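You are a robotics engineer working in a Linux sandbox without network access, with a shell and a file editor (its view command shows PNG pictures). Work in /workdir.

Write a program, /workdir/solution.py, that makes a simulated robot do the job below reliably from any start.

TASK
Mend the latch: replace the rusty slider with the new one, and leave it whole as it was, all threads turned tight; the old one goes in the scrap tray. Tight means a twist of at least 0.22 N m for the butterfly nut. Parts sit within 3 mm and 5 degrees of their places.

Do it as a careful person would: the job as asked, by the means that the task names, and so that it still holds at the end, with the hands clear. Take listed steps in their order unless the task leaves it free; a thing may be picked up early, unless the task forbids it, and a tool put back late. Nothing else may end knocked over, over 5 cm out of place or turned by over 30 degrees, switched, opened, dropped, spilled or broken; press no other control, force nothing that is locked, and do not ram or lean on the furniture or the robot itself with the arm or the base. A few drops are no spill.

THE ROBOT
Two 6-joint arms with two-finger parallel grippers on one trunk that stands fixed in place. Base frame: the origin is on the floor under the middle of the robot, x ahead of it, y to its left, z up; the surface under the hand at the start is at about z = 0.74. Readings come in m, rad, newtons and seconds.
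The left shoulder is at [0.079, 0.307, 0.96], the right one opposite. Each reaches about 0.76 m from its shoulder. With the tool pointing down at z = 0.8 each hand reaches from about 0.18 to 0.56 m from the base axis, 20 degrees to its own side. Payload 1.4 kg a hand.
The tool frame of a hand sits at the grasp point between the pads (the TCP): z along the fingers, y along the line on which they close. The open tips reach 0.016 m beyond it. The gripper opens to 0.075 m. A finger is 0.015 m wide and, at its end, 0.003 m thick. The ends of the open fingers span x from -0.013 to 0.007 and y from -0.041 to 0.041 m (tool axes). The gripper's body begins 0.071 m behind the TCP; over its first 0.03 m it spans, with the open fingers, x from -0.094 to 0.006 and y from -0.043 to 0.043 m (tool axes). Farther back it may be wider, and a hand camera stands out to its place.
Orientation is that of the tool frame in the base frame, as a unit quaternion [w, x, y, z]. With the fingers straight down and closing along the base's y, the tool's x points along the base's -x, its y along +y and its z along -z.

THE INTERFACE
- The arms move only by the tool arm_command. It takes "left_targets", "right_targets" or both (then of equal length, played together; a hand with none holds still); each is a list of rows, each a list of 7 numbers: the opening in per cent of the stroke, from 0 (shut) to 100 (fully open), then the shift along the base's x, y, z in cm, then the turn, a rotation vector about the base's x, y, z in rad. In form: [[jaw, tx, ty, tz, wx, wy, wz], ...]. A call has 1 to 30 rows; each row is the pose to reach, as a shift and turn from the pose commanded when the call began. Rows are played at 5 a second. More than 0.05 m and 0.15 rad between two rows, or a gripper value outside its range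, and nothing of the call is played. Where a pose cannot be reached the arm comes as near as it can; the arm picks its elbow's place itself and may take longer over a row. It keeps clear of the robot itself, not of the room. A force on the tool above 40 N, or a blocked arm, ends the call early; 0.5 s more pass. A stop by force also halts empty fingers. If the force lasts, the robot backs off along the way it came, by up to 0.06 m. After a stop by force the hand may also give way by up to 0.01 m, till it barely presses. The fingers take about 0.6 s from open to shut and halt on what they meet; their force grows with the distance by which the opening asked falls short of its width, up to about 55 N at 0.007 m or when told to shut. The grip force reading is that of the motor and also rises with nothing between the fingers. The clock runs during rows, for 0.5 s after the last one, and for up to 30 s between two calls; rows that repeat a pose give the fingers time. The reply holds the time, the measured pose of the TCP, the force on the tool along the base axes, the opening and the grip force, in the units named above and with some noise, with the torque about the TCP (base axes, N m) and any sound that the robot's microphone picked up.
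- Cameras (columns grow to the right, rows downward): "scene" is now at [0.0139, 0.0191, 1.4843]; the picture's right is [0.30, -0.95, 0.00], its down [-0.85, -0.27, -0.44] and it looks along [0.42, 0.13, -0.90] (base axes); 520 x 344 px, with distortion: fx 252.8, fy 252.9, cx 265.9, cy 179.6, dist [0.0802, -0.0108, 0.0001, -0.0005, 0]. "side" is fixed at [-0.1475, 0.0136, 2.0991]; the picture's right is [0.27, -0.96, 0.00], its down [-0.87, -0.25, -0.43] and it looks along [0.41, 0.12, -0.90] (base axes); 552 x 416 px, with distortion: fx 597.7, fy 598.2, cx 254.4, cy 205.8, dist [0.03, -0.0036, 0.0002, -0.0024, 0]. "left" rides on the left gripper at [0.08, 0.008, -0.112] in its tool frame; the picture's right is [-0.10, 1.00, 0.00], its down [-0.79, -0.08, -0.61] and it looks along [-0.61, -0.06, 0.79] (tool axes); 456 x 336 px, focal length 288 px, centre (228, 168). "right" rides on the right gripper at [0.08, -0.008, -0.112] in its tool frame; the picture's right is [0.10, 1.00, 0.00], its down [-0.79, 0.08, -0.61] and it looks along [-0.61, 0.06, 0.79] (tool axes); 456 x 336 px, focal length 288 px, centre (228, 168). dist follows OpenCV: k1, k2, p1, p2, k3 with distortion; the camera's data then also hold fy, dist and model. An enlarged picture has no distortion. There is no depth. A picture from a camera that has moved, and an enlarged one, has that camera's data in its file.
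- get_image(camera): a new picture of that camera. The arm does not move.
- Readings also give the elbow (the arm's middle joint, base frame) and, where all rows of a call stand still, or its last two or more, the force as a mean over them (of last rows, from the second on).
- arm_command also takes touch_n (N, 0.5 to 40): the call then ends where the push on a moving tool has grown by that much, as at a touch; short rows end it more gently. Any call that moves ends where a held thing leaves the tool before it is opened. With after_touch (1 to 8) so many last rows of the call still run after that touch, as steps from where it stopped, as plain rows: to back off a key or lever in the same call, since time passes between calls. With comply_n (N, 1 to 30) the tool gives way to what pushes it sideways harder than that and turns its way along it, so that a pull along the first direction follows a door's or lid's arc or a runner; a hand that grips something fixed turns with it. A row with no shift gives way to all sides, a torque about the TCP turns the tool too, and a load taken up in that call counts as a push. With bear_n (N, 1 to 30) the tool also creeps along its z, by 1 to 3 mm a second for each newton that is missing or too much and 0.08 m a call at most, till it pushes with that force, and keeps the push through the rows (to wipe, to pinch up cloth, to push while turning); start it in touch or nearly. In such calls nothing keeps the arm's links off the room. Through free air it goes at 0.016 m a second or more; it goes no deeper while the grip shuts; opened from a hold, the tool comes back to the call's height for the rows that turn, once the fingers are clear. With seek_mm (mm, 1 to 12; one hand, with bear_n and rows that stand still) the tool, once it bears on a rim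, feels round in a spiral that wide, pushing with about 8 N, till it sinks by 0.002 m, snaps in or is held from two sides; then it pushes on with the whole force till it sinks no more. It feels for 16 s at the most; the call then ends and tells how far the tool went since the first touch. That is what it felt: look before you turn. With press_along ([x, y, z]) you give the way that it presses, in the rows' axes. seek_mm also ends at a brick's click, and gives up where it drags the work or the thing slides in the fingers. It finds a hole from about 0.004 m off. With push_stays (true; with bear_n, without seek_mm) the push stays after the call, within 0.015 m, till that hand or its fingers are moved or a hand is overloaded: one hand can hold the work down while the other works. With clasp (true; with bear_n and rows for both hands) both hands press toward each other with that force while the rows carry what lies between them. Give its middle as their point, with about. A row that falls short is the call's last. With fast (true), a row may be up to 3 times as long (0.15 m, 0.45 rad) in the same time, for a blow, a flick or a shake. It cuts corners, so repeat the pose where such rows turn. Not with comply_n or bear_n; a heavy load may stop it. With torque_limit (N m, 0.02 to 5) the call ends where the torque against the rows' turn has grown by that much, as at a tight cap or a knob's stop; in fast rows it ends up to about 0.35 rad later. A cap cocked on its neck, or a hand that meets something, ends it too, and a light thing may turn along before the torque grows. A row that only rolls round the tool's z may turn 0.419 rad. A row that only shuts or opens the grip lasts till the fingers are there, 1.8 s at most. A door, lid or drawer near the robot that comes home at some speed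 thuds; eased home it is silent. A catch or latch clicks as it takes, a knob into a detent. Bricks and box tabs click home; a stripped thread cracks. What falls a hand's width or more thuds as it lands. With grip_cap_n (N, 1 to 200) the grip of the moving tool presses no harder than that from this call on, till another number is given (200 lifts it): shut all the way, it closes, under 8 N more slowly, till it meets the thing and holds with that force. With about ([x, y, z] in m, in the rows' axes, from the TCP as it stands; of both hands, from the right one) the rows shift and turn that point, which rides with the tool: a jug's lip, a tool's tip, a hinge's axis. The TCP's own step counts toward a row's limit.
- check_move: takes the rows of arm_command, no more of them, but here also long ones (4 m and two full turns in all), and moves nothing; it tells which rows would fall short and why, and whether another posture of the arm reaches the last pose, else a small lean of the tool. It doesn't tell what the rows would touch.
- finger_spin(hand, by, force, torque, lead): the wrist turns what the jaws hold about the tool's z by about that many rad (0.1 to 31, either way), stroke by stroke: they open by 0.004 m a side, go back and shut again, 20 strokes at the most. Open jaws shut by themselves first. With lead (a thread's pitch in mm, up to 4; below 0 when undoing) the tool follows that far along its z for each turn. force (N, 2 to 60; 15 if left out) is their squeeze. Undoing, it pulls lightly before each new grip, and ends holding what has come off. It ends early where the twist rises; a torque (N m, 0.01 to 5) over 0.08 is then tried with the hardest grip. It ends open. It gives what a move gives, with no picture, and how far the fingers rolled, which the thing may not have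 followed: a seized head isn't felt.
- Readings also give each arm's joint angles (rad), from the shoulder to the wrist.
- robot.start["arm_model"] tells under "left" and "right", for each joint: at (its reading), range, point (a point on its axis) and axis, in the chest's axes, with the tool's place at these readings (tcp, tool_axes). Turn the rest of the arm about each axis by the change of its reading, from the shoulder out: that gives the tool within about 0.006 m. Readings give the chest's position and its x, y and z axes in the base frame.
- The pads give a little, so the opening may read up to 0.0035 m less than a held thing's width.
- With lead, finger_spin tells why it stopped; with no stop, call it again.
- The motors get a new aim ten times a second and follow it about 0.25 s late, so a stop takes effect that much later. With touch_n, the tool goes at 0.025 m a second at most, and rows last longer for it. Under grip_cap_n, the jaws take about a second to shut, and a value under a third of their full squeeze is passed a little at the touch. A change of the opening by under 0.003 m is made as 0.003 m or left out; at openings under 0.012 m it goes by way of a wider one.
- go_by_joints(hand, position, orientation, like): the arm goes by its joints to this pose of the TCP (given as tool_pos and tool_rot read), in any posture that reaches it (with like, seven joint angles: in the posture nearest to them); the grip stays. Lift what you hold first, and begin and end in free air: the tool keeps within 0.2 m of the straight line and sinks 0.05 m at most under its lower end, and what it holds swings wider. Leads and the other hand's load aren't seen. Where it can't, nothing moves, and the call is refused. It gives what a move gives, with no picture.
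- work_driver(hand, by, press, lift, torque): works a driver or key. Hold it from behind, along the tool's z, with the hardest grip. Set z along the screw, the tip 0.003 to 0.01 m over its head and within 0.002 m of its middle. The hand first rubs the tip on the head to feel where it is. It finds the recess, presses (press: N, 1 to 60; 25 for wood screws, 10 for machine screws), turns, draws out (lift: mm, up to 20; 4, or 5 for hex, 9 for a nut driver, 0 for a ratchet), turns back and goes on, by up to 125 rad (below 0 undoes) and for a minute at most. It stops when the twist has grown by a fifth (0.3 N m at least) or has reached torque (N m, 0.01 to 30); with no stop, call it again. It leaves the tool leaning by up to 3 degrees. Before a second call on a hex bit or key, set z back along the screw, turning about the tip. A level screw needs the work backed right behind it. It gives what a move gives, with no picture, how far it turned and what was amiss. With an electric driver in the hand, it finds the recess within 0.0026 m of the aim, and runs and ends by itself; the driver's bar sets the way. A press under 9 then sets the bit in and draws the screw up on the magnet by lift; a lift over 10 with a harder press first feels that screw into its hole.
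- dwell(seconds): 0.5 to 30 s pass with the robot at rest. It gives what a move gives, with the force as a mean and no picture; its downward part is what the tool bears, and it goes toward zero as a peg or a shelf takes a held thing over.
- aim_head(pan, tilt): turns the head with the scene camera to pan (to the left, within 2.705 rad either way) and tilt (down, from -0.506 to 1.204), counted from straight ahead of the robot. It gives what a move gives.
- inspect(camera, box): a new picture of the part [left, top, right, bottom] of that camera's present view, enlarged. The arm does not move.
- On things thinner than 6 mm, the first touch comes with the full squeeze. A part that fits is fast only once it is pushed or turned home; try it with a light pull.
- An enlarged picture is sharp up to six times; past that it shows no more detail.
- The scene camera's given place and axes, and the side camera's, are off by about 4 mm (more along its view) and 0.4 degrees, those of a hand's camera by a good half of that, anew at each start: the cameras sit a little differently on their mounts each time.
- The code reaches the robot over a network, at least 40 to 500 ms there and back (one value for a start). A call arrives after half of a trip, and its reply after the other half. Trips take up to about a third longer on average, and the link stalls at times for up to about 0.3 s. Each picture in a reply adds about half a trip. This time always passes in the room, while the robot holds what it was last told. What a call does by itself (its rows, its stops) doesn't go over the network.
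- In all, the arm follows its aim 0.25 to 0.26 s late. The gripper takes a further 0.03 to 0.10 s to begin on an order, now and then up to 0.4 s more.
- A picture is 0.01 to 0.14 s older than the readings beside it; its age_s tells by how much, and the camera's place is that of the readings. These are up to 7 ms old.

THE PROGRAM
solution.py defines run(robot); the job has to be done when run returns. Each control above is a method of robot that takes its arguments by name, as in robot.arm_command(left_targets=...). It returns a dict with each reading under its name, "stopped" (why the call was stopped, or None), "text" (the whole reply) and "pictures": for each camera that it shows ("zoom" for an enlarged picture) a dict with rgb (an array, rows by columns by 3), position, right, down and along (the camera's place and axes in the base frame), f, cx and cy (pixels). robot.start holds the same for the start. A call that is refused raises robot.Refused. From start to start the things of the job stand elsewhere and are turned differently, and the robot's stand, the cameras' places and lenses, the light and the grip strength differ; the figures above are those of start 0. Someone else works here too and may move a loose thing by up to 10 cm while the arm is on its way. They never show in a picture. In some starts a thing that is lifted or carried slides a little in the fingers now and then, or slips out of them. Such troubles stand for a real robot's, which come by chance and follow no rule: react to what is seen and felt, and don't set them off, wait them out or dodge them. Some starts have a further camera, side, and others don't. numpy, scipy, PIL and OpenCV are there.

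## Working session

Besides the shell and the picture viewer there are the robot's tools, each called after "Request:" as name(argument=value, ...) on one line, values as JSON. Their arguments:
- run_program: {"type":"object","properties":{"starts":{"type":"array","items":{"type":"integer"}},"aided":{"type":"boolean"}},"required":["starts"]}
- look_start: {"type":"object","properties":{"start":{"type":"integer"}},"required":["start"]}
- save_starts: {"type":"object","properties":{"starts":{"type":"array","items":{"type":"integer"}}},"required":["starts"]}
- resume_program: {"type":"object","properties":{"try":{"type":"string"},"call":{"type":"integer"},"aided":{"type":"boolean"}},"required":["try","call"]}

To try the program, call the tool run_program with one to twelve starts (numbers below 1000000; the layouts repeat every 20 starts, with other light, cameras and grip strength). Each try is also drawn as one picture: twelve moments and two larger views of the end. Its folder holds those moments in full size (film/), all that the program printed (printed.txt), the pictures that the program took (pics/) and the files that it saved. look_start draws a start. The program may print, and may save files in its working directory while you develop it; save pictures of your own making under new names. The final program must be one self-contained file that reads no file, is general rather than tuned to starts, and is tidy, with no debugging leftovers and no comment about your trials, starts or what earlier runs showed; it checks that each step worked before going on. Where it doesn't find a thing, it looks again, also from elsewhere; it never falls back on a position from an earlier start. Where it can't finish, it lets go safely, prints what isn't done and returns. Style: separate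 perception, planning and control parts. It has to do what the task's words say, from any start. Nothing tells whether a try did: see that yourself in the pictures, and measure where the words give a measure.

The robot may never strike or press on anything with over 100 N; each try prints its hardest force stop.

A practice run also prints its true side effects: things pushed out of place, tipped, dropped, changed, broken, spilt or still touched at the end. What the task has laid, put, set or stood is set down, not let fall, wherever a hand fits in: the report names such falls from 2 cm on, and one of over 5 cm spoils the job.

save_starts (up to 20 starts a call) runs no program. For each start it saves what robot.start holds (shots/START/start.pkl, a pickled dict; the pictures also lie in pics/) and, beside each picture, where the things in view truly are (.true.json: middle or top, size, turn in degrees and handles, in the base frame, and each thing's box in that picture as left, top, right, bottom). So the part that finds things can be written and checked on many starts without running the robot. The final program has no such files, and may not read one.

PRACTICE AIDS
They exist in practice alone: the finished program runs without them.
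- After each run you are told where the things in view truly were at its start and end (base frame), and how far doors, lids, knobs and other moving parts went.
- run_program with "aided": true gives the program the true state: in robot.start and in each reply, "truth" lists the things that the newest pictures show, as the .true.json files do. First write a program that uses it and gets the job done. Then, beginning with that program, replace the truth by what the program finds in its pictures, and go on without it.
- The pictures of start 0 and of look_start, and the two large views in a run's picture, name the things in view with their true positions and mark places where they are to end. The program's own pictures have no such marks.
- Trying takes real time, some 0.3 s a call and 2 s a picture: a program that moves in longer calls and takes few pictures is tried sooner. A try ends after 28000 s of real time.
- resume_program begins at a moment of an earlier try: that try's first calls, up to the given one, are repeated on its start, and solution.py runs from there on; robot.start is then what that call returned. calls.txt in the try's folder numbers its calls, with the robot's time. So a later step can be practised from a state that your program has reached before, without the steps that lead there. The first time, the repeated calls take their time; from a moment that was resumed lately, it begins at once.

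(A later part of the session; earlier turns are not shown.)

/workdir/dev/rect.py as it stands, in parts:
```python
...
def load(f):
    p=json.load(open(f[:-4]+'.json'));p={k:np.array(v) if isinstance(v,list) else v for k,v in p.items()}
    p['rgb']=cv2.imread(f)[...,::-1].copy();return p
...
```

```bash
cd /workdir; cat dev/x_base.py dev/x_log.py dev/build.py dev/ed.py dev/refit.py dev/show.py dev/tr.sh dev/lib.py; cat dev/mock.py dev/mock_stubs.py
```

```text
import pickle,time
np.set_printoptions(precision=1,suppress=True,linewidth=200)
def fmt(T): return f'{T[:3,3]*1000} {rotvec(T)/DEG}'
class Spy:
    def __init__(s,r): s.r=r; s.start=r.start; s.Refused=r.Refused; s.n=0; s.last=r.start; s.log=[]; s.truth={t['name']:t for t in r.start.get('truth',[])}; s.t=0
    def __getattr__(s,k):
        def f(**kw):
            s.n+=1; s.last=x=getattr(s.r,k)(**kw); s.t=x.get('time',s.t)
            ex=[l for l in x['text'].split('\n') if not l.startswith(('time','left_','right_','chest','head','left joints','right joints','taken','stops so far')) and 'times; it has' not in l]
            if ex: s.__dict__.get('say',print)('   !!',k,ex)
            for p in (x.get('pictures') or {}).values():
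                s.log.append(dict(n=s.n,pic=p,kw=kw,truth=x.get('truth'))); s.truth.update({t['name']:t for t in x.get('truth') or []})
            return x
        return f
    def save(s): pickle.dump(s.log,open('log.pkl','wb'))
TN={'plate':('latch plate',0),'holder':('lock holder',90),'new slider':('slider',0),'rusty slider':('rusty slider',0),'tray':('scrap tray',90),'first leaflet':('latch leaflet',90),'second leaflet':('radio leaflet',90),'lock':('cylinder lock',0),'pin':('stop pin',0),'cover':('latch cover',0)}
def truepose(truth,name):
    n,d=TN[name]; t=truth.get(n)
    if t: return pose((*t['centre'][:2],t['foot_top_z'][0]),(0,0,(t['yaw']+d)*DEG))


import sys,traceback
OUT=open('trace.txt','w'); JOB=[]; FIX=[]
def say(*a):
    r=JOB[0]; print(r.n,'%.0fs'%r.t,*a,file=OUT,flush=True)
def v3(v,k=1000,d=1): return '['+' '.join(f'{x*k:.{d}f}' for x in v)+']'
def g6(g): return v3(g[:3])+v3(g[3:],1/DEG)
def hook(cls,name,after=None,before=None):
    f=getattr(cls,name)
    def g(s,*a,**k):
        b=before(s,*a,**k) if before else None
        r=f(s,*a,**k)
        if after: after(s,r,b,*a,**k)
        return r
    setattr(cls,name,g)
def gname(g): return f"w{g.width*1000:.0f}/{yaw_of(g.pose)/DEG:.0f}/{rotvec(spin(-yaw_of(g.pose))@g.pose)[1]/DEG:.0f}"
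def sname(shape): return next((n for n,s in SHAPES.items() if s is shape),None)
def _fit(s,r,b,view,eye,parts,guess,spread,pivot=None,covers=()):
    who=sys._getframe(2).f_code.co_name
    if who not in('examine','<genexpr>'): say('  fit',who,sname(parts[0][0]),'q%.2f w%.2f n%d'%(s.quality,s.weakest,s.count),g6(s.step))
    JOB[0].log[-1].setdefault('fits',[]).append(dict(who=who,eye=eye,parts=[(sname(a),T) for a,T in parts],guess=guess,spread=spread,pivot=pivot,covers=[(sname(a),T) for a,T in covers],pose=s.pose,width={k:JOB[0].w.get(k) for k in('left','right')}))
hook(Fit,'__init__',_fit)
hook(Lookout,'examine',lambda s,r,b,n,g:say(' examine',n,'%.2f'%r[0],v3(r[1][:3,3],1000,0),v3(rotvec(r[1]),1/DEG,0)))
def _note(s,r,b,*a): JOB[0].w[s.side]=s.width
hook(Arm,'note',_note)
def _gl(s,r,b,*T,**k): say('   ',sys._getframe(2).f_code.co_name,'z%.0f'%((T[-1][2,3]-TABLE)*1000),'off',g6(gap(T[-1],s.pose)),'F',v3(s.force,1,0),'w%.1f'%(s.width*1000),s.sounds)
hook(Arm,'glide',_gl)
def _mv(s,r,b,T,*a):
    who=sys._getframe(2).f_code.co_name
    if who=='turn_nut': say('    nut yaw %.1f'%(yaw_of(s.pose)/DEG),'off',g6(gap(T,s.pose)),'F',v3(s.force,1,0),'M %.2f'%s.torque[2],'w%.1f'%(s.width*1000),s.sounds)
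hook(Arm,'move',_mv)
hook(Arm,'correct',lambda s,r,b,T:FIX.append(dict(n=JOB[0].n,side=s.side,read=s.read,true=T,loaded=s.burden[0],name=sys._getframe(2).f_locals.get('name'))))
def tr(*ns): return [(n,t['centre'],t['yaw'],t['tilt']) for n in ns for t in [JOB[0].truth.get(TN.get(n,[0])[0])] if t]
hook(Job,'move',lambda s,r,b,n,*a:say('MOVED',tr(n)),lambda s,n,side,g,sp:say('MOVE',n,side,gname(g),sp.carrier,v3(sp.place[:3,3],1000,0),'%.0f'%(yaw_of(sp.place)/DEG)))
hook(Hand,'travel',lambda s,r,b,T:say('  travel',s.arm.side,v3(T[:3,3],1000,0),'off',g6(gap(T,s.arm.pose)),'trim',g6(s.arm.trim)))
for _n in('fit_slider','tighten','survey','free_hands'): hook(Job,_n,None,lambda s,*a,_n=_n:say(_n.upper(),*a))
def _tr(s,*a): Exception.__init__(s,*a); say('TROUBLE',*a)
Trouble.__init__=_tr
_run=run
def run(robot):
    robot=Spy(robot); robot.w={}; JOB.append(robot); robot.say=say; t=time.time()
    try: _run(robot)
    except Exception as e: say(traceback.format_exc()); print('CRASH',repr(e)[:150],traceback.extract_tb(e.__traceback__)[-1].line[:80])
    finally: robot.save(); pickle.dump(FIX,open('fix.pkl','wb')); print('real %.0fs'%(time.time()-t))
import sys,glob
fs=sorted(glob.glob('/workdir/src/*.py'))+[f'/workdir/dev/{a}.py' for a in sys.argv[1:]]
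open('/workdir/solution.py','w').write(''.join(open(f).read() for f in fs))
compile(open('/workdir/solution.py').read(),'solution.py','exec')
def sub(f,a,b):
    f='/workdir/'+f; s=open(f).read(); assert s.count(a)==1,(f,a[:50],s.count(a)); open(f,'w').write(s.replace(a,b))
def between(f,a,b,new):
    f='/workdir/'+f; s=open(f).read(); i=s.index(a); j=s.index(b,i) if b else len(s); open(f,'w').write(s[:i]+new+s[j:])
from lib import *
def shp(n,f,side='left'): return SHAPES[n] if n else gripper_shape(f['width'][side])
def refit(e,k=-1,**kw):
    f=dict(e['fits'][k]); f.update(kw); side=e['kw']['camera']
    return Fit(View(e['pic']),f['eye'],[(shp(n,f,side),T) for n,T in f['parts']],f['guess'],f['spread'],f['pivot'],[(shp(n,f,side),T) for n,T in f['covers']])
if __name__=='__main__':
    L=getlog(sys.argv[1]); ims=[]
    for n in sys.argv[4:]:
        n,*k=map(int,n.split(':')); F=refit(L[n],*k); print(n,'q%.2f w%.2f'%(F.quality,F.weakest),F.step[:3]*1000,F.step[3:]/DEG); ims.append(drawfit(F,float(sys.argv[3])))
    mont(ims,int(sys.argv[2]),1,'/workdir/v/a.png')
import sys,pickle,glob,cv2,numpy as np
from mont import mont
R=sys.argv[1]
L=pickle.load(open(glob.glob(f'/workdir/runs/{R}*/log.pkl')[0],'rb'))
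ns=list(map(int,sys.argv[4:]));ims=[]
for e in L:
    if e['n'] in ns:
        im=e['pic']['rgb'][...,::-1].copy();cv2.putText(im,str(e['n']),(3,14),0,.5,(0,255,255));ims.append(im)
mont(ims,int(sys.argv[2]),float(sys.argv[3]),'/workdir/v/a.png')
#!/bin/bash
# tr.sh RUN from to : trace lines by call number
awk -v a=$2 -v b=$3 '$1>=a && $1<=b' /workdir/runs/$1*/trace.txt | sed 's/  */ /g; s/ [0-9]*s / /; s/-0\.0/0/g; s/\b0\.0/0/g; s/\b0\././g' | cut -c1-${4:-150}
import sys,glob,json,pickle,time
for f in sorted(glob.glob('/workdir/src/*.py')): exec(compile(open(f).read(),f,'exec'))
exec(open('/workdir/dev/x_base.py').read())
from rect import load
from mont import mont
def getlog(R): return {e['n']:e for e in pickle.load(open(glob.glob(f'/workdir/runs/{R}*/log.pkl')[0],'rb'))}
def match(view,T,pts,tan,sig):
    seen,pix,nrm=outline_in(view,T,pts,tan)
    off,cl=view.edges_across(pix,nrm,max(2,round(2.5*sig)))
    w=cl*np.exp(-.5*(off/sig)**2)
    k=w.argmax(1);i=np.arange(len(k))
    r=off[i,k];wt=w[i,k]**2/(w.sum(1)+0.05)
    n3=np.c_[nrm,-(nrm*seen[:,:2]).sum(1)/seen[:,2]]*view.f/seen[:,2:]
    return r,wt,n3,seen
def draw(view,parts,T,s=2,covers=(),im=None,gamma=1):
    if im is None:
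        im=cv2.resize(view.rgb[...,::-1],None,fx=s,fy=s,interpolation=cv2.INTER_CUBIC);im=(255*(im/255.)**gamma).astype('u1')
    pts,tan=visible_edges(view,parts,T,covers)
    if len(pts)==0: return im
    r,wt,_,_=match(view,T,pts,tan,1)
    for (u,v),w in zip(view.pixels(apply(T,pts)),wt):
        cv2.circle(im,(int((u+.5)*s),int((v+.5)*s)),1 if s>1.2 else 0,(0,255,0) if w>.3 else (255,0,255),-1)
    return im
def drawfit(f,s=1.5,**k): return draw(f.view,f.parts,f.to_camera@f.pose,s,f.covers,**k)
def layout(s):
    truth={t['name']:t for f in glob.glob(f'/workdir/shots/{s%20}/pics/*.true.json') for t in json.load(open(f))['things']}
    P={n:truepose(truth,n) for n in ('plate','holder','new slider','tray',*LEAFLETS)}
    if P['holder'] is None: P['holder']=shift(*(P['second leaflet'][:3,3]-(.219,-.57,0)))
    if P['second leaflet'] is None: P['second leaflet']=shift(.219,-.57)@P['holder']@spin(np.pi)
    if P['first leaflet'] is None: P['first leaflet']=shift(.19,-.1)@P['holder']
    if P['tray'] is None: t=truth['scrap']; P['tray']=pose((*t['top'][:2],.74),(0,0,(t['yaw']+90)*DEG))
    return P
class Fake:
    "serves the head pictures of a logged survey"
    def __init__(s,R,first=0):
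        s.L=[e for e in getlog(R).values() if e['kw'].get('camera')=='scene' and e['n']>=first]; s.start={'pictures':{'scene':0}}; s.n=0
        k=[i for i,e in enumerate(s.L) if 'box' not in e['kw']]+[len(s.L)]; s.L=s.L[k[0]:k[1]]
    def aim_head(s,**k): pass
    def get_image(s,camera): return {'pictures':{'scene':s.L[0]['pic']}}
    def inspect(s,camera,box):
        e=min(s.L[1:],key=lambda e:np.abs(np.array(e['kw']['box'])-box).sum()); b=e['kw']['box']
        if np.abs(np.array(b)-box).max()<.15*(b[3]-b[1]): return {'pictures':{'zoom':e['pic']}}
        w=View(s.L[0]['pic']); k=w.width/(box[2]-box[0]); p=dict(e['pic']); p.update(f=w.f*k,cx=(w.cx-box[0])*k,cy=(w.cy-box[1])*k)
        g=np.stack(np.meshgrid(np.arange(w.width),np.arange(w.height)),-1); r=View(p).rays(g); im=np.zeros((w.height,w.width,3),'u1')
        for v in sorted((View(e['pic']) for e in s.L),key=lambda v:v.f):
            px=v.pixels(r).astype('f4'); m=v.shows(px.reshape(-1,2)).reshape(im.shape[:2]); im[m]=cv2.remap(v.rgb,px,None,cv2.INTER_CUBIC)[m]
        p['rgb']=im; return {'pictures':{'zoom':p}}
"kinematic mock: exercises the control and planning code with perception stubbed"
from plan_t import *
class Refused(Exception): pass
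class Mock:
    Refused=Refused
    def __init__(s,lay,events=None):
        s.start=st; s.true=mkscene(layout(lay)); s.n=0; s.t=0; s.held={}; s.events=events or (lambda s:None)
        s.T={k:pose(st[k+'_tool_pos'],Rotation.from_quat(np.roll(st[k+'_tool_rot'],-1)).as_matrix()) for k in('left','right')}; s.cmd=dict(s.T); s.w=dict(left=.075,right=.075); s.tw=0
    def arm_command(s,**k):
        (key,rows),=k.items(); side=key.split('_')[0]; R=np.array(rows); s.n+=1; s.t+=.2*len(R)+.8; text=''
        d=np.diff(np.vstack([np.zeros(7),R]),axis=0)
        if len(R)>30 or np.linalg.norm(d[:,1:4],axis=1).max()>5 or max(norm(gap(pose(turn=a),pose(turn=b))[3:]) for a,b in zip(np.vstack([np.zeros(3),R[:,4:]]),R[:,4:]))>.15: print('REFUSED'); raise Refused('row')
        old=s.T[side]; s.cmd[side]=s.T[side]=nudged(s.cmd[side],np.r_[R[-1,1:4]/100,R[-1,4:]]); H=s.T[side]@TOOL_TO_HAND; jaw=R[-1,0]*.00075; tr=s.true
        if side in s.held:
            n,h=s.held[side]; low=apply(H@h,np.vstack(SHAPES[n].corners))[:,2].min()
            if low<TABLE: s.T[side]=shift(z=TABLE-low)@s.T[side]; H=s.T[side]@TOOL_TO_HAND
            if n in NUTS: s.tw-=gap(old,s.T[side])[5]
            if n in PEGS: text='heard: snap'
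            if jaw>0: tr.put(n,H@h); del s.held[side]; s.tw=0
        if side not in s.held:
            if jaw==0 and s.w[side]>0:
                d,n,w=min((norm(gap(tr.pose(n)@g.pose,H)*[1,1,1,.02,.02,.02]),n,g.width) for n in (*SLIDERS,*PEGS,*NUTS,'holder') if tr.knows(n) for g in grips_for(n))
                if d<.008: s.held[side]=(n,inv(H)@tr.pose(n)); tr.take(n); jaw=w
            s.w[side]=jaw
        s.events(s)
        r=dict(text=text,stopped=None)
        for k,T in s.T.items(): r.update({k+'_tool_pos':T[:3,3],k+'_tool_rot':np.roll(Rotation.from_matrix(T[:3,:3]).as_quat(),1),k+'_width':s.w[k],k+'_ft_force':np.zeros(3),k+'_ft_torque':[0,0,s.tw]})
        return r
exec(open('/workdir/dev/mock_stubs.py').read())
_mv=Job.move
def mv(s,n,side,g,sp): print(f"{n[:3]}:{side[0]}{gname(g)}>{sp.carrier or ''}",end=' ',flush=True); return _mv(s,n,side,g,sp)
Job.move=mv
if __name__=='__main__':
    for lay in sys.argv[1:]:
        m=Mock(int(lay)); print(lay,end=' '); t=time.time(); run(m); print('   ',m.n,'moves %.0fs'%m.t,'cpu %.0fs'%(time.time()-t))
HandCamera.view=lambda s,points=None:None
HandCamera.reading=lambda s,v:s.robot.T[s.side]@TOOL_TO_HAND
HandCamera.calibrate=lambda s,w:True
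HandCamera.locate=lambda s,view,hand,*a:nudged(hand,np.full(6,1e-6))
HandCamera.in_fingers=lambda s,n,hold,w:hold
Scene.measure=lambda s,n,*a:s.places[n][1]
def _sv(s,names):
    tr=s.robot.true; s.scene.ground=tr.ground
    for n in names: s.scene.put(n,tr.pose(n))
    return []
Lookout.survey=_sv
Arm.STIFFNESS=Arm.STIFFNESS*1e4
```

```bash
cd /workdir; grep -n "Trouble\|TROUBLE" runs/025_start63/trace.txt | head -20; wc -l runs/025_start63/trace.txt; cat runs/025_start63/printed.txt | tail -20
```

```text
95:116 334s TROUBLE the new slider is not where it was
251:306 899s TROUBLE the lock does not find its hole
293:362 1084s TROUBLE the lock does not find its hole
336:419 1271s TROUBLE the lock does not find its hole
377:474 1450s TROUBLE the lock does not find its hole
419:530 1629s TROUBLE the lock does not find its hole
421 runs/025_start63/trace.txt
Trouble in fitting the new slider: the new slider is not where it was.
Trouble in fitting the lock: the lock does not find its hole.
Trouble in fitting the lock: the lock does not find its hole.
Trouble in fitting the lock: the lock does not find its hole.
Trouble in fitting the lock: the lock does not find its hole.
Trouble in fitting the lock: the lock does not find its hole.
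Not done: fitting the lock, the last look.
real 2930s
```

```bash
cd /workdir; dev/tr.sh 025_start63 140 306 140
```

```text
141 travel left [352 52 801] off [-.4 -1.0 -3.8][.5 .2 0] trim [.3 .3 .8][.1 0 0]
142 fit in_fingers rusty slider q0.60 w0.51 n284 [0 0 -.1][-.1 .7 -.1]
143 settle z41 off [.8 -1.5 .9][-.4 -.3 -.1] F [-2 1 -3] w6.7 
144 set_down z7 off [1.8 -.6 5.4][0 -.5 -.1] F [-1 2 -0] w6.7 
147 MOVED []
147 MOVE new slider left w6/90/0 plate [20 0 18] 0
149 travel left [354 50 801] off [-4.7 0 -3.4][.6 1.2 -.9] trim [0 .8 .5][.2 .1 0]
150 fit locate rusty slider q0.60 w0.47 n422 [.1 2.7 -5.2][.2 -.6 -.4]
151 settle z38 off [-1.7 1.4 0][.4 .4 .3] F [-1 1 -0] w25.8 
152 fit locate rusty slider q0.57 w0.40 n397 [-.7 -1.6 -.5][0 .1 -.3]
153 grasp z13 off [.1 .6 .1][.4 .1 .1] F [1 0 0] w25.8 
157 travel left [349 490 819] off [2.8 2.2 7.0][1.3 -.5 .3] trim [.6 .3 .5][.1 0 -.1]
158 fit in_fingers rusty slider q0.62 w0.37 n304 [-1.1 -.3 1.2][-.5 -.5 -.4]
159 fit locate plate q0.57 w0.46 n459 [-.1 -.5 1.7][.1 1.3 .4]
160 settle z42 off [.8 1.0 .2][.3 -.2 .1] F [1 0 -4] w6.7 
161 fit in_fingers rusty slider q0.68 w0.45 n303 [-.3 .1 .5][0 -.2 -.1]
162 fit locate plate q0.44 w0.41 n469 [.1 -1.1 -.2][0 .1 .4]
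163 settle z37 off [.9 -.5 .7][-.3 -.4 .2] F [-0 -1 -2] w6.7 
164 settle z37 off [-1.0 -1.2 -.4][0 .1 -.3] F [-0 -1 -3] w6.7 
165 settle z37 off [-.7 -.1 -.3][.1 .2 -.3] F [-0 -0 -2] w6.7 
167 enter_slider z26 off [.8 -3.3 3.8][-1.3 -.4 -.2] F [-1 -0 -1] w6.7 
168 slide z22 off [3.4 -6.4 6.8][-2.3 -1.0 -.5] F [-3 0 2] w6.7 
169 slide z22 off [3.2 -4.6 6.7][-2.1 -1.0 -.5] F [-3 -1 1] w6.7 
172 MOVED []
173 travel left [363 440 819] off [1.3 .8 -3.3][.2 .5 .2] trim [.6 .6 .5][0 .1 0]
174 fit locate plate q0.60 w0.46 n1051 [-1.4 1.2 2.9][.2 .2 -.3]
175 settle z56 off [-.9 .5 0][.1 .1 .1] F [-1 -1 -0] w25.8 
176 fit locate plate q0.57 w0.45 n976 [.6 -.7 -1.0][0 -.1 -.3]
176 fit measure rusty slider q0.60 w0.49 n355 [.6 0 0][0 0 .1]
177 grasp z31 off [-.9 -.6 -.8][.1 .1 .2] F [-1 -1 -1] w25.8 
179 slide z23 off [4.8 -3.6 6.8][-1.7 -1.3 -.1] F [0 1 3] w6.7 
180 slide z22 off [5.2 -5.1 7.3][-1.8 -1.3 0] F [1 1 2] w6.7 
181 fit locate plate q0.62 w0.57 n636 [.4 -.2 .3][0 .6 -.2]
182 slide z22 off [5.5 -4.6 7.2][-2.0 -1.3 0] F [-0 1 1] w6.7 
183 slide z22 off [5.5 -5.0 7.2][-2.1 -1.3 .1] F [-1 -0 0] w6.7 
184 fit locate plate q0.62 w0.58 n689 [.2 -.3 .1][0 .2 0]
187 MOVE pin left w15/30/10 plate [-28 0 6] 0
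188 travel left [458 585 833] off [.6 -3.7 1.8][-.4 -.4 .2] trim [.9 .4 .5][0 0 -.1]
189 fit locate holder q0.66 w0.62 n446 [-2.9 2.3 -.1][.3 -.4 .4]
190 settle z63 off [.1 0 -.3][0 -.1 .1] F [-2 -1 -1] w31.6 
191 fit locate holder q0.64 w0.61 n463 [.3 -.6 .5][0 -.2 -.3]
192 grasp z45 off [.1 -.2 -.3][0 .1 -.2] F [-2 -0 -0] w31.6 
194 draw_peg z57 off [.6 0 -.6][.1 .1 -.1] F [0 -0 -1] w14.3 
195 draw_peg z74 off [-.3 .3 .6][.1 .1 -.1] F [-2 -1 0] w14.1 
196 fit in_fingers pin q0.57 w0.55 n54 [-1.8 0 1.3][.1 -1.3 0]
197 fit locate holder q0.66 w0.61 n372 [-.5 -.8 .2][0 0 .2]
198 travel left [399 322 817] off [2.9 3.2 6.5][.5 -.7 -.4] trim [.9 .4 .6][0 0 -.1]
199 fit locate plate q0.55 w0.51 n1169 [.1 -2.0 -.8][-1.1 .9 -.1]
200 settle z52 off [.4 -.1 .7][-.1 -.1 -.2] F [-1 1 0] w14.1 
201 fit in_fingers pin q0.63 w0.60 n54 [-.2 0 .4][-.1 -.5 0]
202 fit locate plate q0.54 w0.51 n1121 [0 1.2 .3][0 .3 .1]
203 settle z50 off [.4 .6 .9][.1 -.1 .2] F [0 -0 0] w14.1 
204 pass_rim z39 off [.1 1.4 3.6][.3 .1 0] F [0 1 1] w14.1 
205 pass_rim z30 off [.3 2.4 5.8][.8 .2 -.2] F [-1 0 3] w14.1 
206 insert_peg z26 off [.2 .9 8.6][.6 0 -.3] F [-2 -0 5] w14.1 
207 insert_peg z22 off [.4 2.9 12.1][1.0 .1 -.2] F [-0 -1 4] w14.1 
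208 push_home z11 off [-1.0 6.0 21.3][2.2 .3 -.4] F [-2 -1 10] w14.1 
209 !! arm_command ['heard: snap']
209 push_home z-1 off [-1.7 10.3 27.1][3.3 .8 -.5] F [1 1 12] w14.1 heard: snap
210 push_home z28 off [-1.1 .3 1.6][.1 .2 0] F [-1 0 1] w14.1 
211 push_home z33 off [-.8 -1.5 -2.3][-.3 .2 .2] F [1 -0 -1] w14.1 
215 fit locate plate q0.56 w0.54 n1223 [.2 .4 .7][0 .1 0]
215 fit measure pin q0.71 w0.63 n59 [0 0 .1][0 0 0]
215 MOVED []
215 TIGHTEN first nut
216 travel left [369 242 827] off [-1.9 3.3 -1.5][.2 1.1 0] trim [.6 .3 0][0 .1 -.1]
217 fit locate plate q0.56 w0.52 n1960 [1.7 -2.5 .1][0 -.4 0]
218 settle z55 off [-1.5 -.2 -1.4][.1 .5 -.2] F [1 -0 -1] w55.2 
219 fit locate plate q0.59 w0.57 n1579 [-.4 .8 0][.2 .1 .3]
220 grasp z39 off [-.4 .3 -.4][0 .1 -.1] F [-0 0 0] w55.2 
222 nut yaw 14.7 off [-.6 -.7 .1][0 -.1 2.4] F [-0 -1 -1] M .19 w37.0 
223 nut yaw 11.5 off [-.8 -.7 -.1][0 -.1 2.6] F [-2 -1 0] M .22 w37.0 
224 nut yaw 7.9 off [-.8 -.7 -.1][-.1 -.1 2.5] F [-4 0 0] M .23 w37.0 
225 nut yaw 5.0 off [-.6 -.8 .1][-.2 -.1 3.0] F [-2 -0 -0] M .27 w37.0 
226 nut yaw 1.7 off [-.4 -.8 0][-.2 -.2 3.2] F [-1 -0 0] M .30 w37.0 
227 nut yaw -1.5 off [-.5 -.8 0][-.3 -.2 3.4] F [-0 -1 0] M .35 w37.0 
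228 nut yaw -4.6 off [-.9 -.9 0][-.4 -.1 3.7] F [-2 0 1] M .38 w37.0 
229 nut yaw -7.6 off [-.6 -1.0 -.1][-.5 -.2 4.2] F [-2 -2 0] M .42 w37.0 
230 nut yaw -10.4 off [-.7 -1.0 0][-.4 -.2 4.7] F [-2 -1 -0] M .49 w37.0 
231 nut yaw -13.6 off [-.3 -1.1 0][-.5 -.2 5.1] F [0 -0 0] M .57 w37.0 
234 TIGHTEN second nut
235 travel left [468 272 827] off [-.5 -1.8 2.8][-.2 -1.1 -.6] trim [1.1 .4 .5][0 0 0]
236 fit locate plate q0.63 w0.60 n960 [.1 2.4 -1.5][-.1 .3 .1]
237 settle z55 off [-.3 -.2 -1.0][0 .1 -.2] F [-2 0 -1] w54.9 
238 fit locate plate q0.63 w0.60 n925 [-.1 -1.9 .4][-.1 -.2 -.2]
239 grasp z39 off [-1.6 -.1 -.2][-.1 .4 -.1] F [1 1 -1] w54.9 
240 grasp z39 off [1.0 -.2 1.1][0 -.2 .1] F [0 0 0] w54.9 
242 nut yaw 15.1 off [-.5 .7 .1][0 0 2.7] F [-3 -0 1] M .20 w37.0 
243 nut yaw 11.7 off [-.5 -.3 .3][-.1 0 2.7] F [-3 -1 0] M .23 w37.0 
244 nut yaw 8.6 off [-.5 -.3 .2][-.1 -.1 3.1] F [-2 -2 0] M .30 w37.0 
245 nut yaw 5.3 off [0 -1.4 .3][-.2 0 3.2] F [1 -1 -0] M .32 w37.0 
246 nut yaw 2.1 off [-.5 -1.1 .1][-.2 .1 3.4] F [-2 -0 1] M .31 w37.0 
247 nut yaw -1.0 off [-.3 -1.1 .1][-.1 0 3.7] F [-1 -1 -0] M .39 w37.0 
248 nut yaw -4.0 off [-.3 -1.1 .1][-.1 .1 4.2] F [-1 -0 1] M .43 w37.0 
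249 nut yaw -7.1 off [0 -1.2 .1][-.1 0 4.5] F [2 0 1] M .46 w37.0 
250 nut yaw -10.2 off [.1 -1.2 .1][-.2 0 4.9] F [2 -1 0] M .54 w37.0 
253 MOVE lock left w24/0/-30 plate [40 0 10] 0
254 travel left [514 585 835] off [2.2 -.6 5.5][.4 -.2 .4] trim [1.2 .4 .9][0 -.1 0]
255 fit locate holder q0.63 w0.58 n236 [.3 3.1 .5][1.6 -.2 .3]
256 settle z60 off [-.2 -.4 0][-.2 0 0] F [-2 -2 -2] w39.9 
257 fit locate holder q0.61 w0.56 n263 [-1.1 -.5 2.0][.3 -.2 -.1]
258 grasp z47 off [-.1 .4 -.4][-.1 .1 .1] F [-0 -0 1] w39.9 
261 draw_peg z59 off [1.5 .2 .2][0 -.2 0] F [-0 -0 -2] w23.0 
263 draw_peg z92 off [2.0 1.0 .6][.1 -.1 0] F [1 -0 -1] w23.0 
264 fit in_fingers lock q0.65 w0.59 n267 [2.7 -.3 -1.6][-.3 -1.0 .2]
265 fit locate holder q0.65 w0.62 n102 [1.3 -.1 .9][-.1 .1 .2]
266 travel left [419 257 840] off [4.4 2.0 7.9][0 -1.0 1.0] trim [1.3 .6 .9][.1 -.1 0]
267 fit locate plate q0.67 w0.60 n739 [-2.0 -1.3 0][-1.7 .8 -.3]
268 settle z92 off [1.3 .7 1.1][0 -.1 .3] F [-2 0 -2] w23.0 
269 fit in_fingers lock q0.65 w0.58 n268 [-.1 0 0][.1 .2 -.1]
270 fit locate plate q0.68 w0.62 n802 [.2 1.8 .3][0 .1 .2]
271 settle z90 off [1.8 .2 1.1][0 -.2 0] F [0 0 -0] w23.0 
272 settle z90 off [.2 .1 .2][0 0 .1] F [-1 0 -2] w23.0 
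273 pass_rim z79 off [3.0 -1.1 5.8][-.5 -.6 .1] F [0 0 2] w23.0 
275 pass_rim z79 off [2.3 -1.4 5.9][-.5 -.5 .2] F [0 -0 1] w23.0 
277 pass_rim z79 off [2.7 -1.2 5.9][-.4 -.6 .2] F [2 0 2] w23.0 
278 settle z92 off [.9 0 .7][-.2 -.3 0] F [-1 0 -2] w23.0 
279 fit in_fingers lock q0.65 w0.58 n268 [0 0 0][.2 0 -.1]
280 fit locate plate q0.68 w0.61 n819 [-.1 -.5 .3][0 0 0]
281 settle z90 off [.5 -.1 .7][.1 -.1 -.1] F [-2 -1 -1] w23.0 
282 pass_rim z79 off [2.1 -1.1 5.5][-.3 -.5 .1] F [0 0 2] w23.0 
284 pass_rim z79 off [1.7 -1.7 5.8][-.6 -.4 .2] F [2 0 1] w23.0 
286 pass_rim z79 off [1.9 -.5 5.5][-.4 -.3 .1] F [0 -0 2] w23.0 
287 settle z92 off [.7 -.5 .6][.1 -.1 0] F [1 1 -0] w23.0 
288 fit in_fingers lock q0.66 w0.59 n268 [.1 0 -.1][.1 .1 0]
289 fit locate plate q0.68 w0.61 n818 [-.1 -.1 -.1][0 0 0]
290 settle z90 off [.4 -.2 -.5][0 .2 -.1] F [1 -0 -2] w23.0 
291 pass_rim z79 off [1.5 -.8 5.5][-.3 -.6 .2] F [-0 -0 1] w23.0 
293 pass_rim z79 off [.8 -1.1 5.3][-.3 -.2 .3] F [-1 -0 2] w23.0 
295 pass_rim z79 off [.9 -.7 5.4][-.4 -.4 .1] F [1 1 2] w23.0 
296 settle z92 off [-1.5 -.6 -.9][-.1 .2 -.1] F [0 1 -2] w23.0 
297 fit in_fingers lock q0.64 w0.58 n268 [0 0 0][0 0 0]
298 fit locate plate q0.68 w0.61 n804 [-.1 0 .1][0 0 0]
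299 settle z90 off [1.3 1.0 .4][0 -.2 0] F [0 -0 -2] w23.0 
300 settle z90 off [.8 1.0 0][0 0 .1] F [-2 -1 -2] w23.0 
301 settle z90 off [-.9 -.3 .8][-.1 .1 .1] F [1 -1 -2] w23.0 
302 pass_rim z79 off [1.4 -1.2 5.5][-.2 -.4 0] F [1 -0 2] w23.0 
304 pass_rim z79 off [.3 -1.3 5.5][-.6 -.4 .1] F [-1 -1 2] w23.0 
306 pass_rim z79 off [2.8 -.6 5.7][-.5 -.6 .2] F [1 -0 2] w23.0 
306 TROUBLE the lock does not find its hole
306 SURVEY
306 FREE_HANDS
```

```bash
cd /workdir/dev; python3 refit.py 025_start63 2 2 269 270 280 298; grep -n "MOVE lock" ../runs/02[15]_start*/trace.txt | cut -c1-120
```

```text
269 q0.65 w0.58 [-0.1 -0.   0. ] [ 0.1  0.2 -0.1]
270 q0.68 w0.62 [0.2 1.8 0.3] [-0.   0.1  0.2]
280 q0.68 w0.61 [-0.1 -0.5  0.3] [-0. -0. -0.]
298 q0.68 w0.61 [-0.1  0.   0.1] [-0. -0. -0.]
../runs/021_start40/trace.txt:13:21 20s MOVE lock left w24/0/0 holder [26 0 5] 120
../runs/021_start40/trace.txt:304:361 1077s MOVE lock left w24/0/0 plate [40 0 10] 0
../runs/021_start42/trace.txt:26:37 63s MOVE lock left w24/0/0 holder [26 0 5] 75
../runs/021_start42/trace.txt:218:256 624s MOVE lock left w24/0/0 plate [40 0 10] 0
../runs/021_start46/trace.txt:13:21 17s MOVE lock left w24/0/-30 holder [26 0 5] 0
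../runs/021_start46/trace.txt:225:264 753s MOVE lock left w24/0/-30 plate [40 0 10] 0
../runs/021_start46/trace.txt:247:292 809s MOVE lock left w24/0/-30 plate [40 0 10] 0
../runs/021_start48/trace.txt:13:21 17s MOVE lock left w24/0/-30 holder [26 0 5] 0
../runs/021_start48/trace.txt:257:306 813s MOVE lock left w24/0/-30 plate [40 0 10] 0
../runs/021_start48/trace.txt:280:335 870s MOVE lock left w24/-0/-30 plate [40 0 10] 0
../runs/021_start50/trace.txt:13:21 18s MOVE lock left w24/0/0 holder [26 0 5] 0
../runs/021_start50/trace.txt:321:391 1013s MOVE lock left w24/0/0 plate [40 0 10] 0
../runs/021_start54/trace.txt:26:37 68s MOVE lock left w24/0/0 holder [26 0 5] 105
../runs/021_start54/trace.txt:226:263 624s MOVE lock left w24/0/0 plate [40 0 10] 0
../runs/025_start61/trace.txt:24:35 74s MOVE lock left w24/0/0 holder [26 0 5] 135
../runs/025_start61/trace.txt:271:344 929s MOVE lock left w24/0/0 plate [40 0 10] 0
../runs/025_start63/trace.txt:13:21 17s MOVE lock left w24/0/-30 holder [26 0 5] 0
../runs/025_start63/trace.txt:208:253 714s MOVE lock left w24/0/-30 plate [40 0 10] 0
../runs/025_start63/trace.txt:260:321 909s MOVE lock left w24/-0/-29 plate [40 0 10] 0
../runs/025_start63/trace.txt:302:377 1093s MOVE lock left w24/-0/-29 plate [40 0 10] 0
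../runs/025_start63/trace.txt:345:434 1280s MOVE lock left w24/0/-30 plate [40 0 10] 0
../runs/025_start63/trace.txt:386:489 1459s MOVE lock left w24/-0/-30 plate [40 0 10] 0
../runs/025_start64/trace.txt:13:21 18s MOVE lock left w24/15/-30 holder [26 0 5] 0
../runs/025_start64/trace.txt:179:215 627s MOVE lock left w24/15/-30 plate [40 0 10] 0
../runs/025_start64/trace.txt:228:281 816s MOVE lock left w24/15/-29 plate [40 0 10] 0
../runs/025_start64/trace.txt:268:335 997s MOVE lock left w24/15/-29 plate [40 0 10] 0
../runs/025_start64/trace.txt:309:390 1181s MOVE lock left w24/15/-29 plate [40 0 10] 0
../runs/025_start64/trace.txt:349:444 1361s MOVE lock left w24/15/-29 plate [40 0 10] 0
../runs/025_start65/trace.txt:24:35 81s MOVE lock left w24/0/0 holder [26 0 5] 0
../runs/025_start65/trace.txt:184:219 628s MOVE lock left w24/0/0 plate [40 0 10] 0
../runs/025_start67/trace.txt:13:21 18s MOVE lock left w24/0/0 holder [26 0 5] 0
../runs/025_start69/trace.txt:13:21 17s MOVE lock left w24/0/0 holder [26 0 5] -75
../runs/025_start69/trace.txt:167:198 555s MOVE lock left w24/0/0 plate [40 0 10] 0
../runs/025_start71/trace.txt:13:21 17s MOVE lock left w24/15/-30 holder [26 0 5] 0
../runs/025_start72/trace.txt:13:21 17s MOVE lock left w24/-15/10 holder [26 0 5] -60
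../runs/025_start72/trace.txt:187:224 639s MOVE lock left w24/-15/10 plate [40 0 10] 0
../runs/025_start73/trace.txt:24:35 70s MOVE lock left w24/0/-20 holder [26 0 5] 30
../runs/025_start75/trace.txt:15:23 17s MOVE lock left w24/-15/0 holder [26 0 5] -60
../runs/025_start76/trace.txt:13:21 18s MOVE lock left w24/0/0 holder [26 0 5] 0
../runs/025_start77/trace.txt:13:21 16s MOVE lock left w24/0/-20 holder [26 0 5] 15
```

View /workdir/v/a.png

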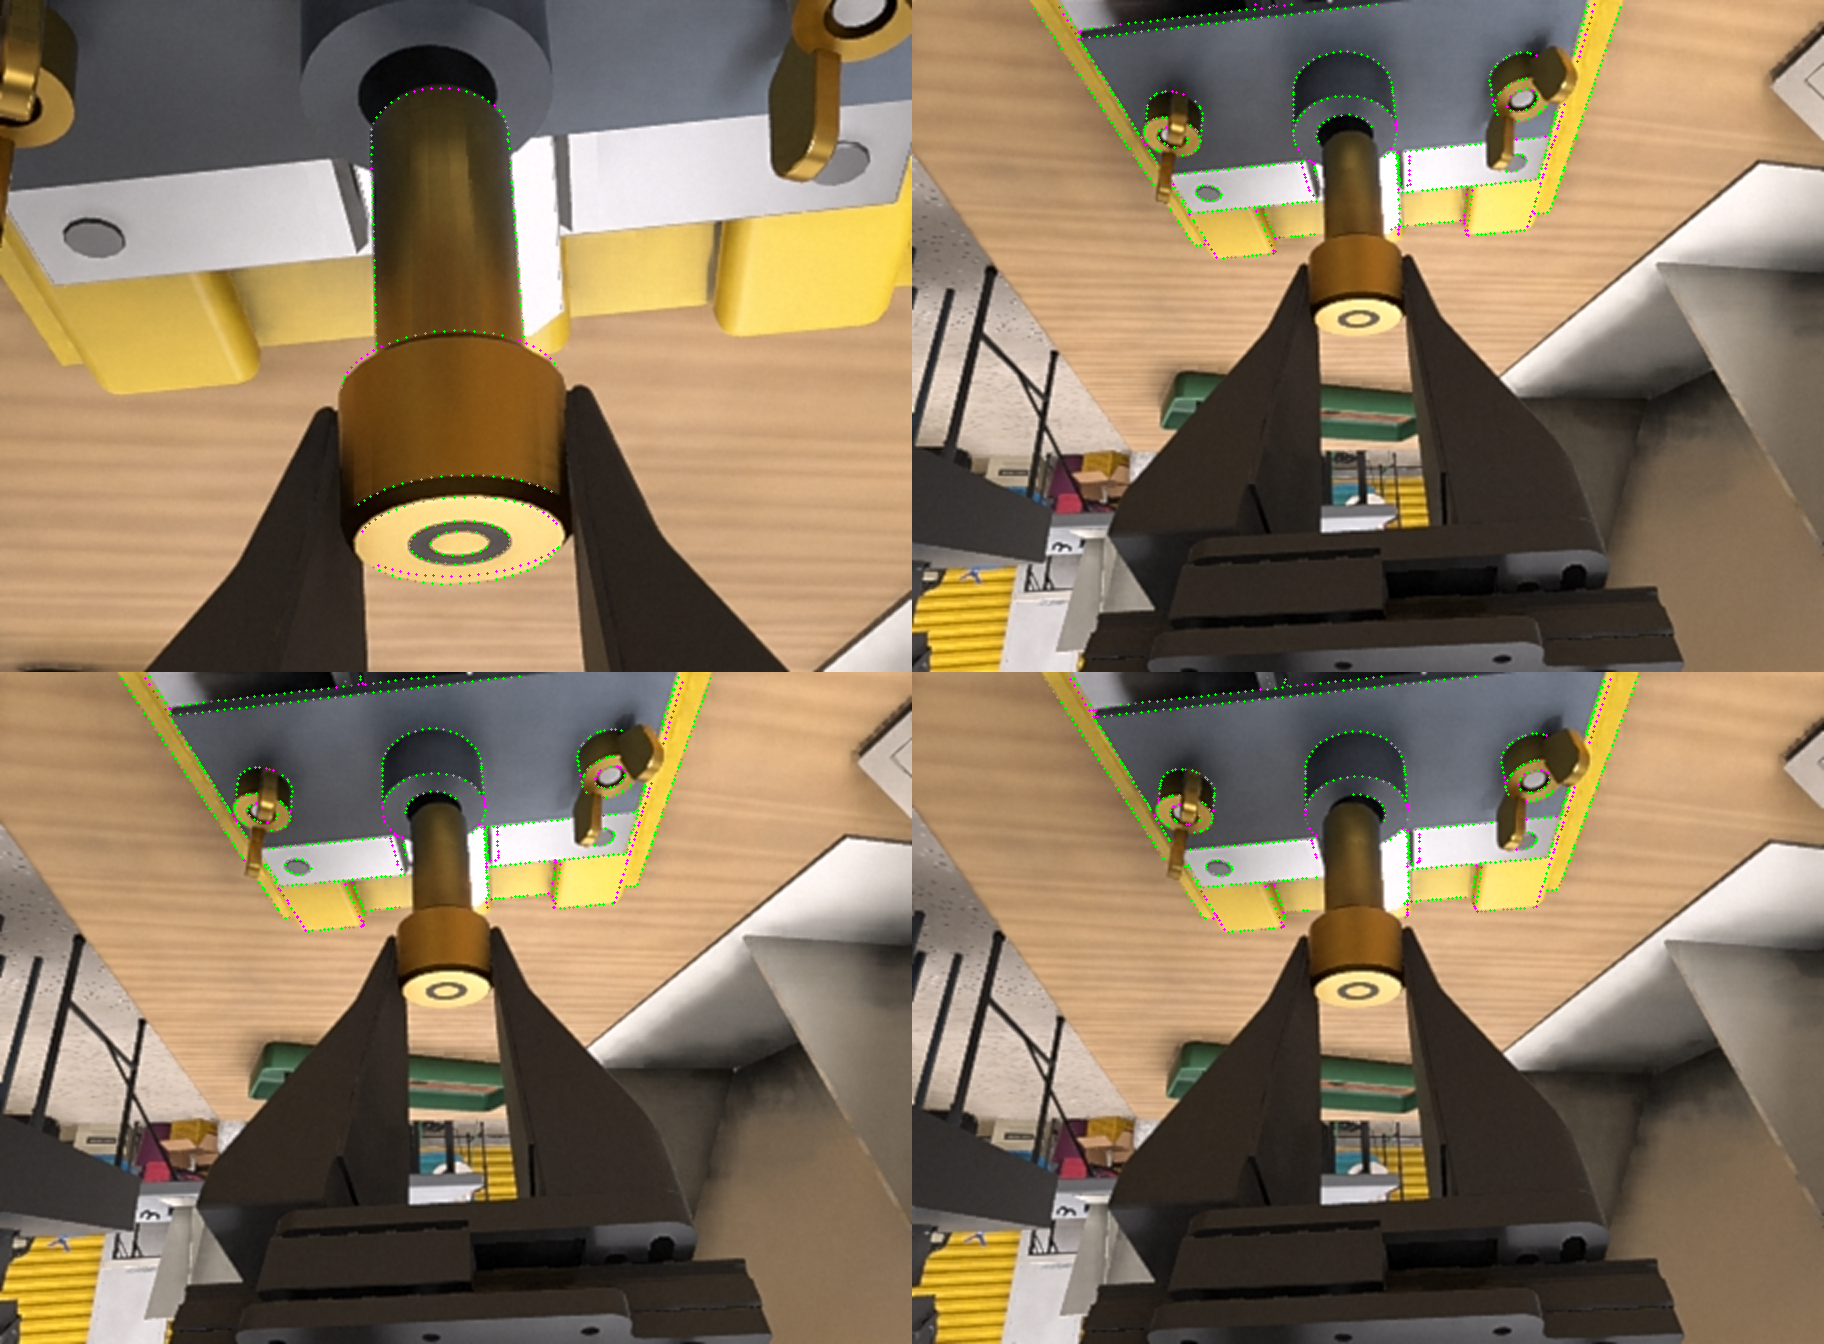

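```bash
cd /workdir; for f in runs/02[15]_start*/trace.txt; do awk '/MOVE (lock|pin)/{g=$4" "$6" "$7; want=1} /in_fingers (lock|pin)/{if(want){$1=$2=$3=$4=$5="";print g,$0; want=0}}' $f; done | sed 's/  */ /g' | sort -t/ -k3,3n | awk '{print}' | sort -s -k1,1 | cut -c1-100; python3 - <<E
import json,glob
for f in glob.glob('/workdir/shots/0/pics/*.true.json')[:4]:
    for t in json.load(open(f))['things']:
        if t['name'] in('cylinder lock','stop pin','lock holder','latch cover','slider','scrap tray'): print({k:v for k,v in t.items() if k!='box'})
    break
E
```

```text
lock w24/-0/-30 plate q0.64 w0.58 n267 [0.0 -0.0 -0.0][0.0 0.0 -0.0]
lock w24/-0/-30 plate q0.64 w0.58 n270 [1.3 -0.2 -0.9][0.1 -0.1 -0.0]
lock w24/0/-30 holder q0.58 w0.55 n265 [1.3 0.3 -1.3][0.1 -1.2 -0.1]
lock w24/0/-30 holder q0.59 w0.56 n267 [2.4 -0.2 -2.1][-0.0 -1.2 0.0]
lock w24/0/-30 holder q0.61 w0.58 n264 [1.4 -0.3 -1.5][-0.4 -1.5 0.2]
lock w24/0/-30 plate q0.63 w0.56 n267 [1.6 0.5 -1.3][-0.1 -0.7 0.1]
lock w24/0/-30 plate q0.64 w0.58 n267 [0.0 0.0 -0.0][-0.0 -0.0 0.0]
lock w24/0/-30 plate q0.65 w0.59 n267 [2.7 -0.3 -1.6][-0.3 -1.0 0.2]
lock w24/15/-30 holder q0.60 w0.55 n261 [2.6 -0.2 -2.1][0.0 -1.4 -0.0]
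lock w24/15/-30 holder q0.62 w0.55 n263 [1.5 0.0 -1.5][-0.0 -2.2 0.0]
lock w24/15/-30 plate q0.66 w0.60 n272 [1.7 -0.3 -0.8][-0.2 -1.0 0.1]
lock w24/-0/-29 plate q0.64 w0.58 n268 [-0.0 0.0 0.0][0.0 0.1 -0.0]
lock w24/-0/-29 plate q0.65 w0.58 n268 [-0.0 -0.0 -0.0][-0.0 0.0 0.0]
lock w24/15/-29 plate q0.63 w0.58 n272 [0.0 -0.0 -0.0][0.1 -0.0 -0.0]
lock w24/15/-29 plate q0.64 w0.58 n272 [-0.0 0.0 0.0][-0.0 0.0 0.0]
lock w24/15/-29 plate q0.64 w0.58 n272 [0.0 -0.0 -0.0][-0.0 -0.0 0.0]
lock w24/15/-29 plate q0.64 w0.58 n272 [0.0 0.0 -0.0][0.0 -0.0 -0.0]
lock w24/0/-20 holder q0.60 w0.58 n258 [1.7 -0.3 -0.8][-0.0 -1.6 0.0]
lock w24/0/-20 holder q0.61 w0.58 n256 [1.9 0.0 -1.0][-0.3 -1.6 0.1]
lock w24/0/0 holder q0.58 w0.50 n238 [1.1 -0.2 -0.4][-0.3 -1.1 -0.0]
lock w24/0/0 holder q0.60 w0.51 n232 [-0.2 -0.1 -0.2][-0.1 -0.8 -0.0]
lock w24/0/0 holder q0.61 w0.50 n232 [-0.5 0.5 -1.0][-0.3 -0.9 -0.0]
lock w24/0/0 holder q0.61 w0.53 n230 [-0.1 -0.1 -0.6][0.2 -1.6 0.0]
lock w24/0/0 holder q0.62 w0.53 n235 [1.1 -0.1 -0.4][-0.0 -0.9 -0.0]
lock w24/0/0 holder q0.62 w0.55 n235 [1.3 -0.1 -0.1][-0.0 -0.9 -0.0]
lock w24/0/0 holder q0.62 w0.55 n236 [-0.5 -1.0 -1.0][-0.4 -0.9 0.0]
lock w24/0/0 holder q0.64 w0.56 n231 [0.2 -0.2 -0.6][0.0 -1.1 -0.0]
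lock w24/0/0 holder q0.65 w0.59 n236 [-0.3 0.3 -0.5][0.4 -0.8 0.0]
lock w24/0/0 plate q0.56 w0.51 n235 [-0.3 -0.1 -0.6][-0.2 -0.3 -0.0]
lock w24/0/0 plate q0.60 w0.57 n237 [1.3 -0.5 0.2][-0.7 -0.5 -0.0]
lock w24/0/0 plate q0.61 w0.60 n238 [1.9 -0.6 -0.5][-0.4 -1.0 -0.0]
lock w24/0/0 plate q0.62 w0.59 n238 [0.9 -0.2 0.1][0.5 -0.2 0.0]
lock w24/0/0 plate q0.63 w0.61 n237 [1.0 0.1 -0.4][-0.5 -1.4 -0.0]
lock w24/0/0 plate q0.65 w0.62 n232 [0.4 0.2 0.2][0.3 -0.7 -0.0]
lock w24/0/0 plate q0.66 w0.65 n236 [0.8 -0.1 0.6][-0.2 -0.4 -0.0]
lock w24/-15/10 holder q0.74 w0.71 n213 [1.4 -0.1 0.1][0.0 0.0 0.0]
lock w24/-15/10 plate q0.76 w0.75 n212 [1.2 -0.1 0.7][0.4 -1.2 0.1]
pin w15/0/0 holder q0.44 w0.31 n71 [-0.8 0.5 0.8][0.4 -1.3 0.0]
pin w15/0/0 holder q0.47 w0.31 n72 [0.0 0.0 1.6][0.2 -0.8 0.0]
pin w15/0/0 holder q0.47 w0.35 n77 [-0.0 0.1 1.4][0.3 -1.1 0.0]
pin w15/0/0 holder q0.48 w0.38 n70 [-1.5 0.6 0.7][0.2 -1.4 0.0]
pin w15/0/0 holder q0.48 w0.41 n79 [-2.5 -0.1 1.3][0.0 -1.3 0.0]
pin w15/0/0 holder q0.49 w0.36 n70 [0.0 -0.4 1.6][-0.1 -1.4 -0.0]
pin w15/0/0 holder q0.49 w0.42 n70 [-0.9 -0.0 1.4][0.1 -1.4 0.0]
pin w15/0/0 holder q0.50 w0.42 n71 [-1.6 -0.1 1.1][-0.0 -1.5 -0.0]
pin w15/0/0 holder q0.51 w0.37 n69 [-0.4 -0.2 1.9][0.1 -1.4 0.0]
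pin w15/0/0 holder q0.51 w0.37 n72 [-0.7 0.0 1.3][0.1 -1.4 0.0]
pin w15/0/0 holder q0.51 w0.39 n68 [-0.7 0.0 1.6][0.0 -1.6 0.0]
pin w15/0/0 plate q0.39 w0.21 n66 [0.2 -0.1 0.3][-0.1 -1.2 -0.0]
pin w15/0/0 plate q0.39 w0.24 n69 [0.6 0.0 0.6][0.3 -1.2 0.0]
pin w15/0/0 plate q0.42 w0.22 n68 [1.1 0.1 1.4][0.0 -1.1 0.0]
pin w15/0/0 plate q0.42 w0.31 n75 [1.4 -0.1 1.6][-0.2 -0.4 -0.0]
pin w15/0/0 plate q0.44 w0.32 n67 [0.7 -0.1 -0.2][0.0 -1.0 -0.0]
pin w15/0/0 plate q0.45 w0.33 n71 [0.4 0.1 0.3][-0.1 -1.1 -0.0]
pin w15/0/0 plate q0.49 w0.30 n68 [0.7 0.0 1.4][0.2 -0.4 0.0]
pin w15/0/0 plate q0.50 w0.30 n62 [-0.2 0.0 0.3][-0.1 -1.7 -0.0]
pin w15/0/0 plate q0.52 w0.37 n68 [-1.7 0.1 0.2][0.1 -2.0 0.0]
pin w15/15/0 holder q0.50 w0.36 n70 [-1.2 -0.2 1.0][0.3 -1.3 0.0]
pin w15/15/0 plate q0.36 w0.19 n66 [1.0 -0.0 -0.2][-0.1 -1.4 -0.0]
pin w15/0/10 holder q0.51 w0.51 n63 [-2.7 0.2 0.9][-0.0 -1.1 -0.0]
pin w15/15/10 holder q0.50 w0.46 n61 [-2.1 0.7 0.6][0.2 -0.9 0.0]
pin w15/15/10 plate q0.41 w0.35 n65 [-2.0 -0.2 -0.8][0.2 0.9 0.0]
pin w15/150/10 holder q0.55 w0.50 n55 [-0.2 -0.0 1.2][-0.1 -1.2 -0.0]
pin w15/150/10 plate q0.55 w0.46 n55 [-2.2 0.1 1.3][-0.1 -0.8 -0.0]
pin w15/30/10 holder q0.64 w0.53 n52 [-0.6 -0.0 1.1][-0.1 -1.1 -0.0]
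pin w15/30/10 plate q0.57 w0.55 n54 [-1.8 0.0 1.3][0.1 -1.3 0.0]
pin w15/75/10 holder q0.62 w0.55 n52 [-1.1 0.2 0.6][-0.1 -1.1 -0.0]
pin w15/75/10 plate q0.61 w0.56 n56 [-1.9 0.1 0.1][0.1 -1.4 0.0]
{'name': 'slider', 'centre': [0.419, -0.013, 0.757], 'size': [0.21, 0.03, 0.034], 'yaw': 32.0, 'tilt': 0, 'foot_top_z': [0.74, 0.774]}
{'name': 'latch cover', 'centre': [0.365, 0.204, 0.775], 'size': [0.056, 0.134, 0.02], 'yaw': -103.0, 'tilt': 0, 'foot_top_z': [0.765, 0.785]}
{'name': 'stop pin', 'centre': [0.38, 0.27, 0.765], 'size': [0.018, 0.018, 0.039], 'yaw': -103.0, 'tilt': 0, 'foot_top_z': [0.746, 0.785]}
{'name': 'cylinder lock', 'centre': [0.365, 0.204, 0.776], 'size': [0.024, 0.024, 0.053], 'yaw': -103.0, 'tilt': 0, 'foot_top_z': [0.75, 0.803]}
{'name': 'lock holder', 'centre': [0.44, 0.53, 0.76], 'size': [0.06, 0.11, 0.04], 'yaw': -90.0, 'tilt': 0, 'foot_top_z': [0.74, 0.78]}
{'name': 'scrap tray', 'centre': [0.405, -0.169, 0.752], 'size': [0.1, 0.25, 0.025], 'yaw': -93.0, 'tilt': 0, 'foot_top_z': [0.74, 0.765]}
```

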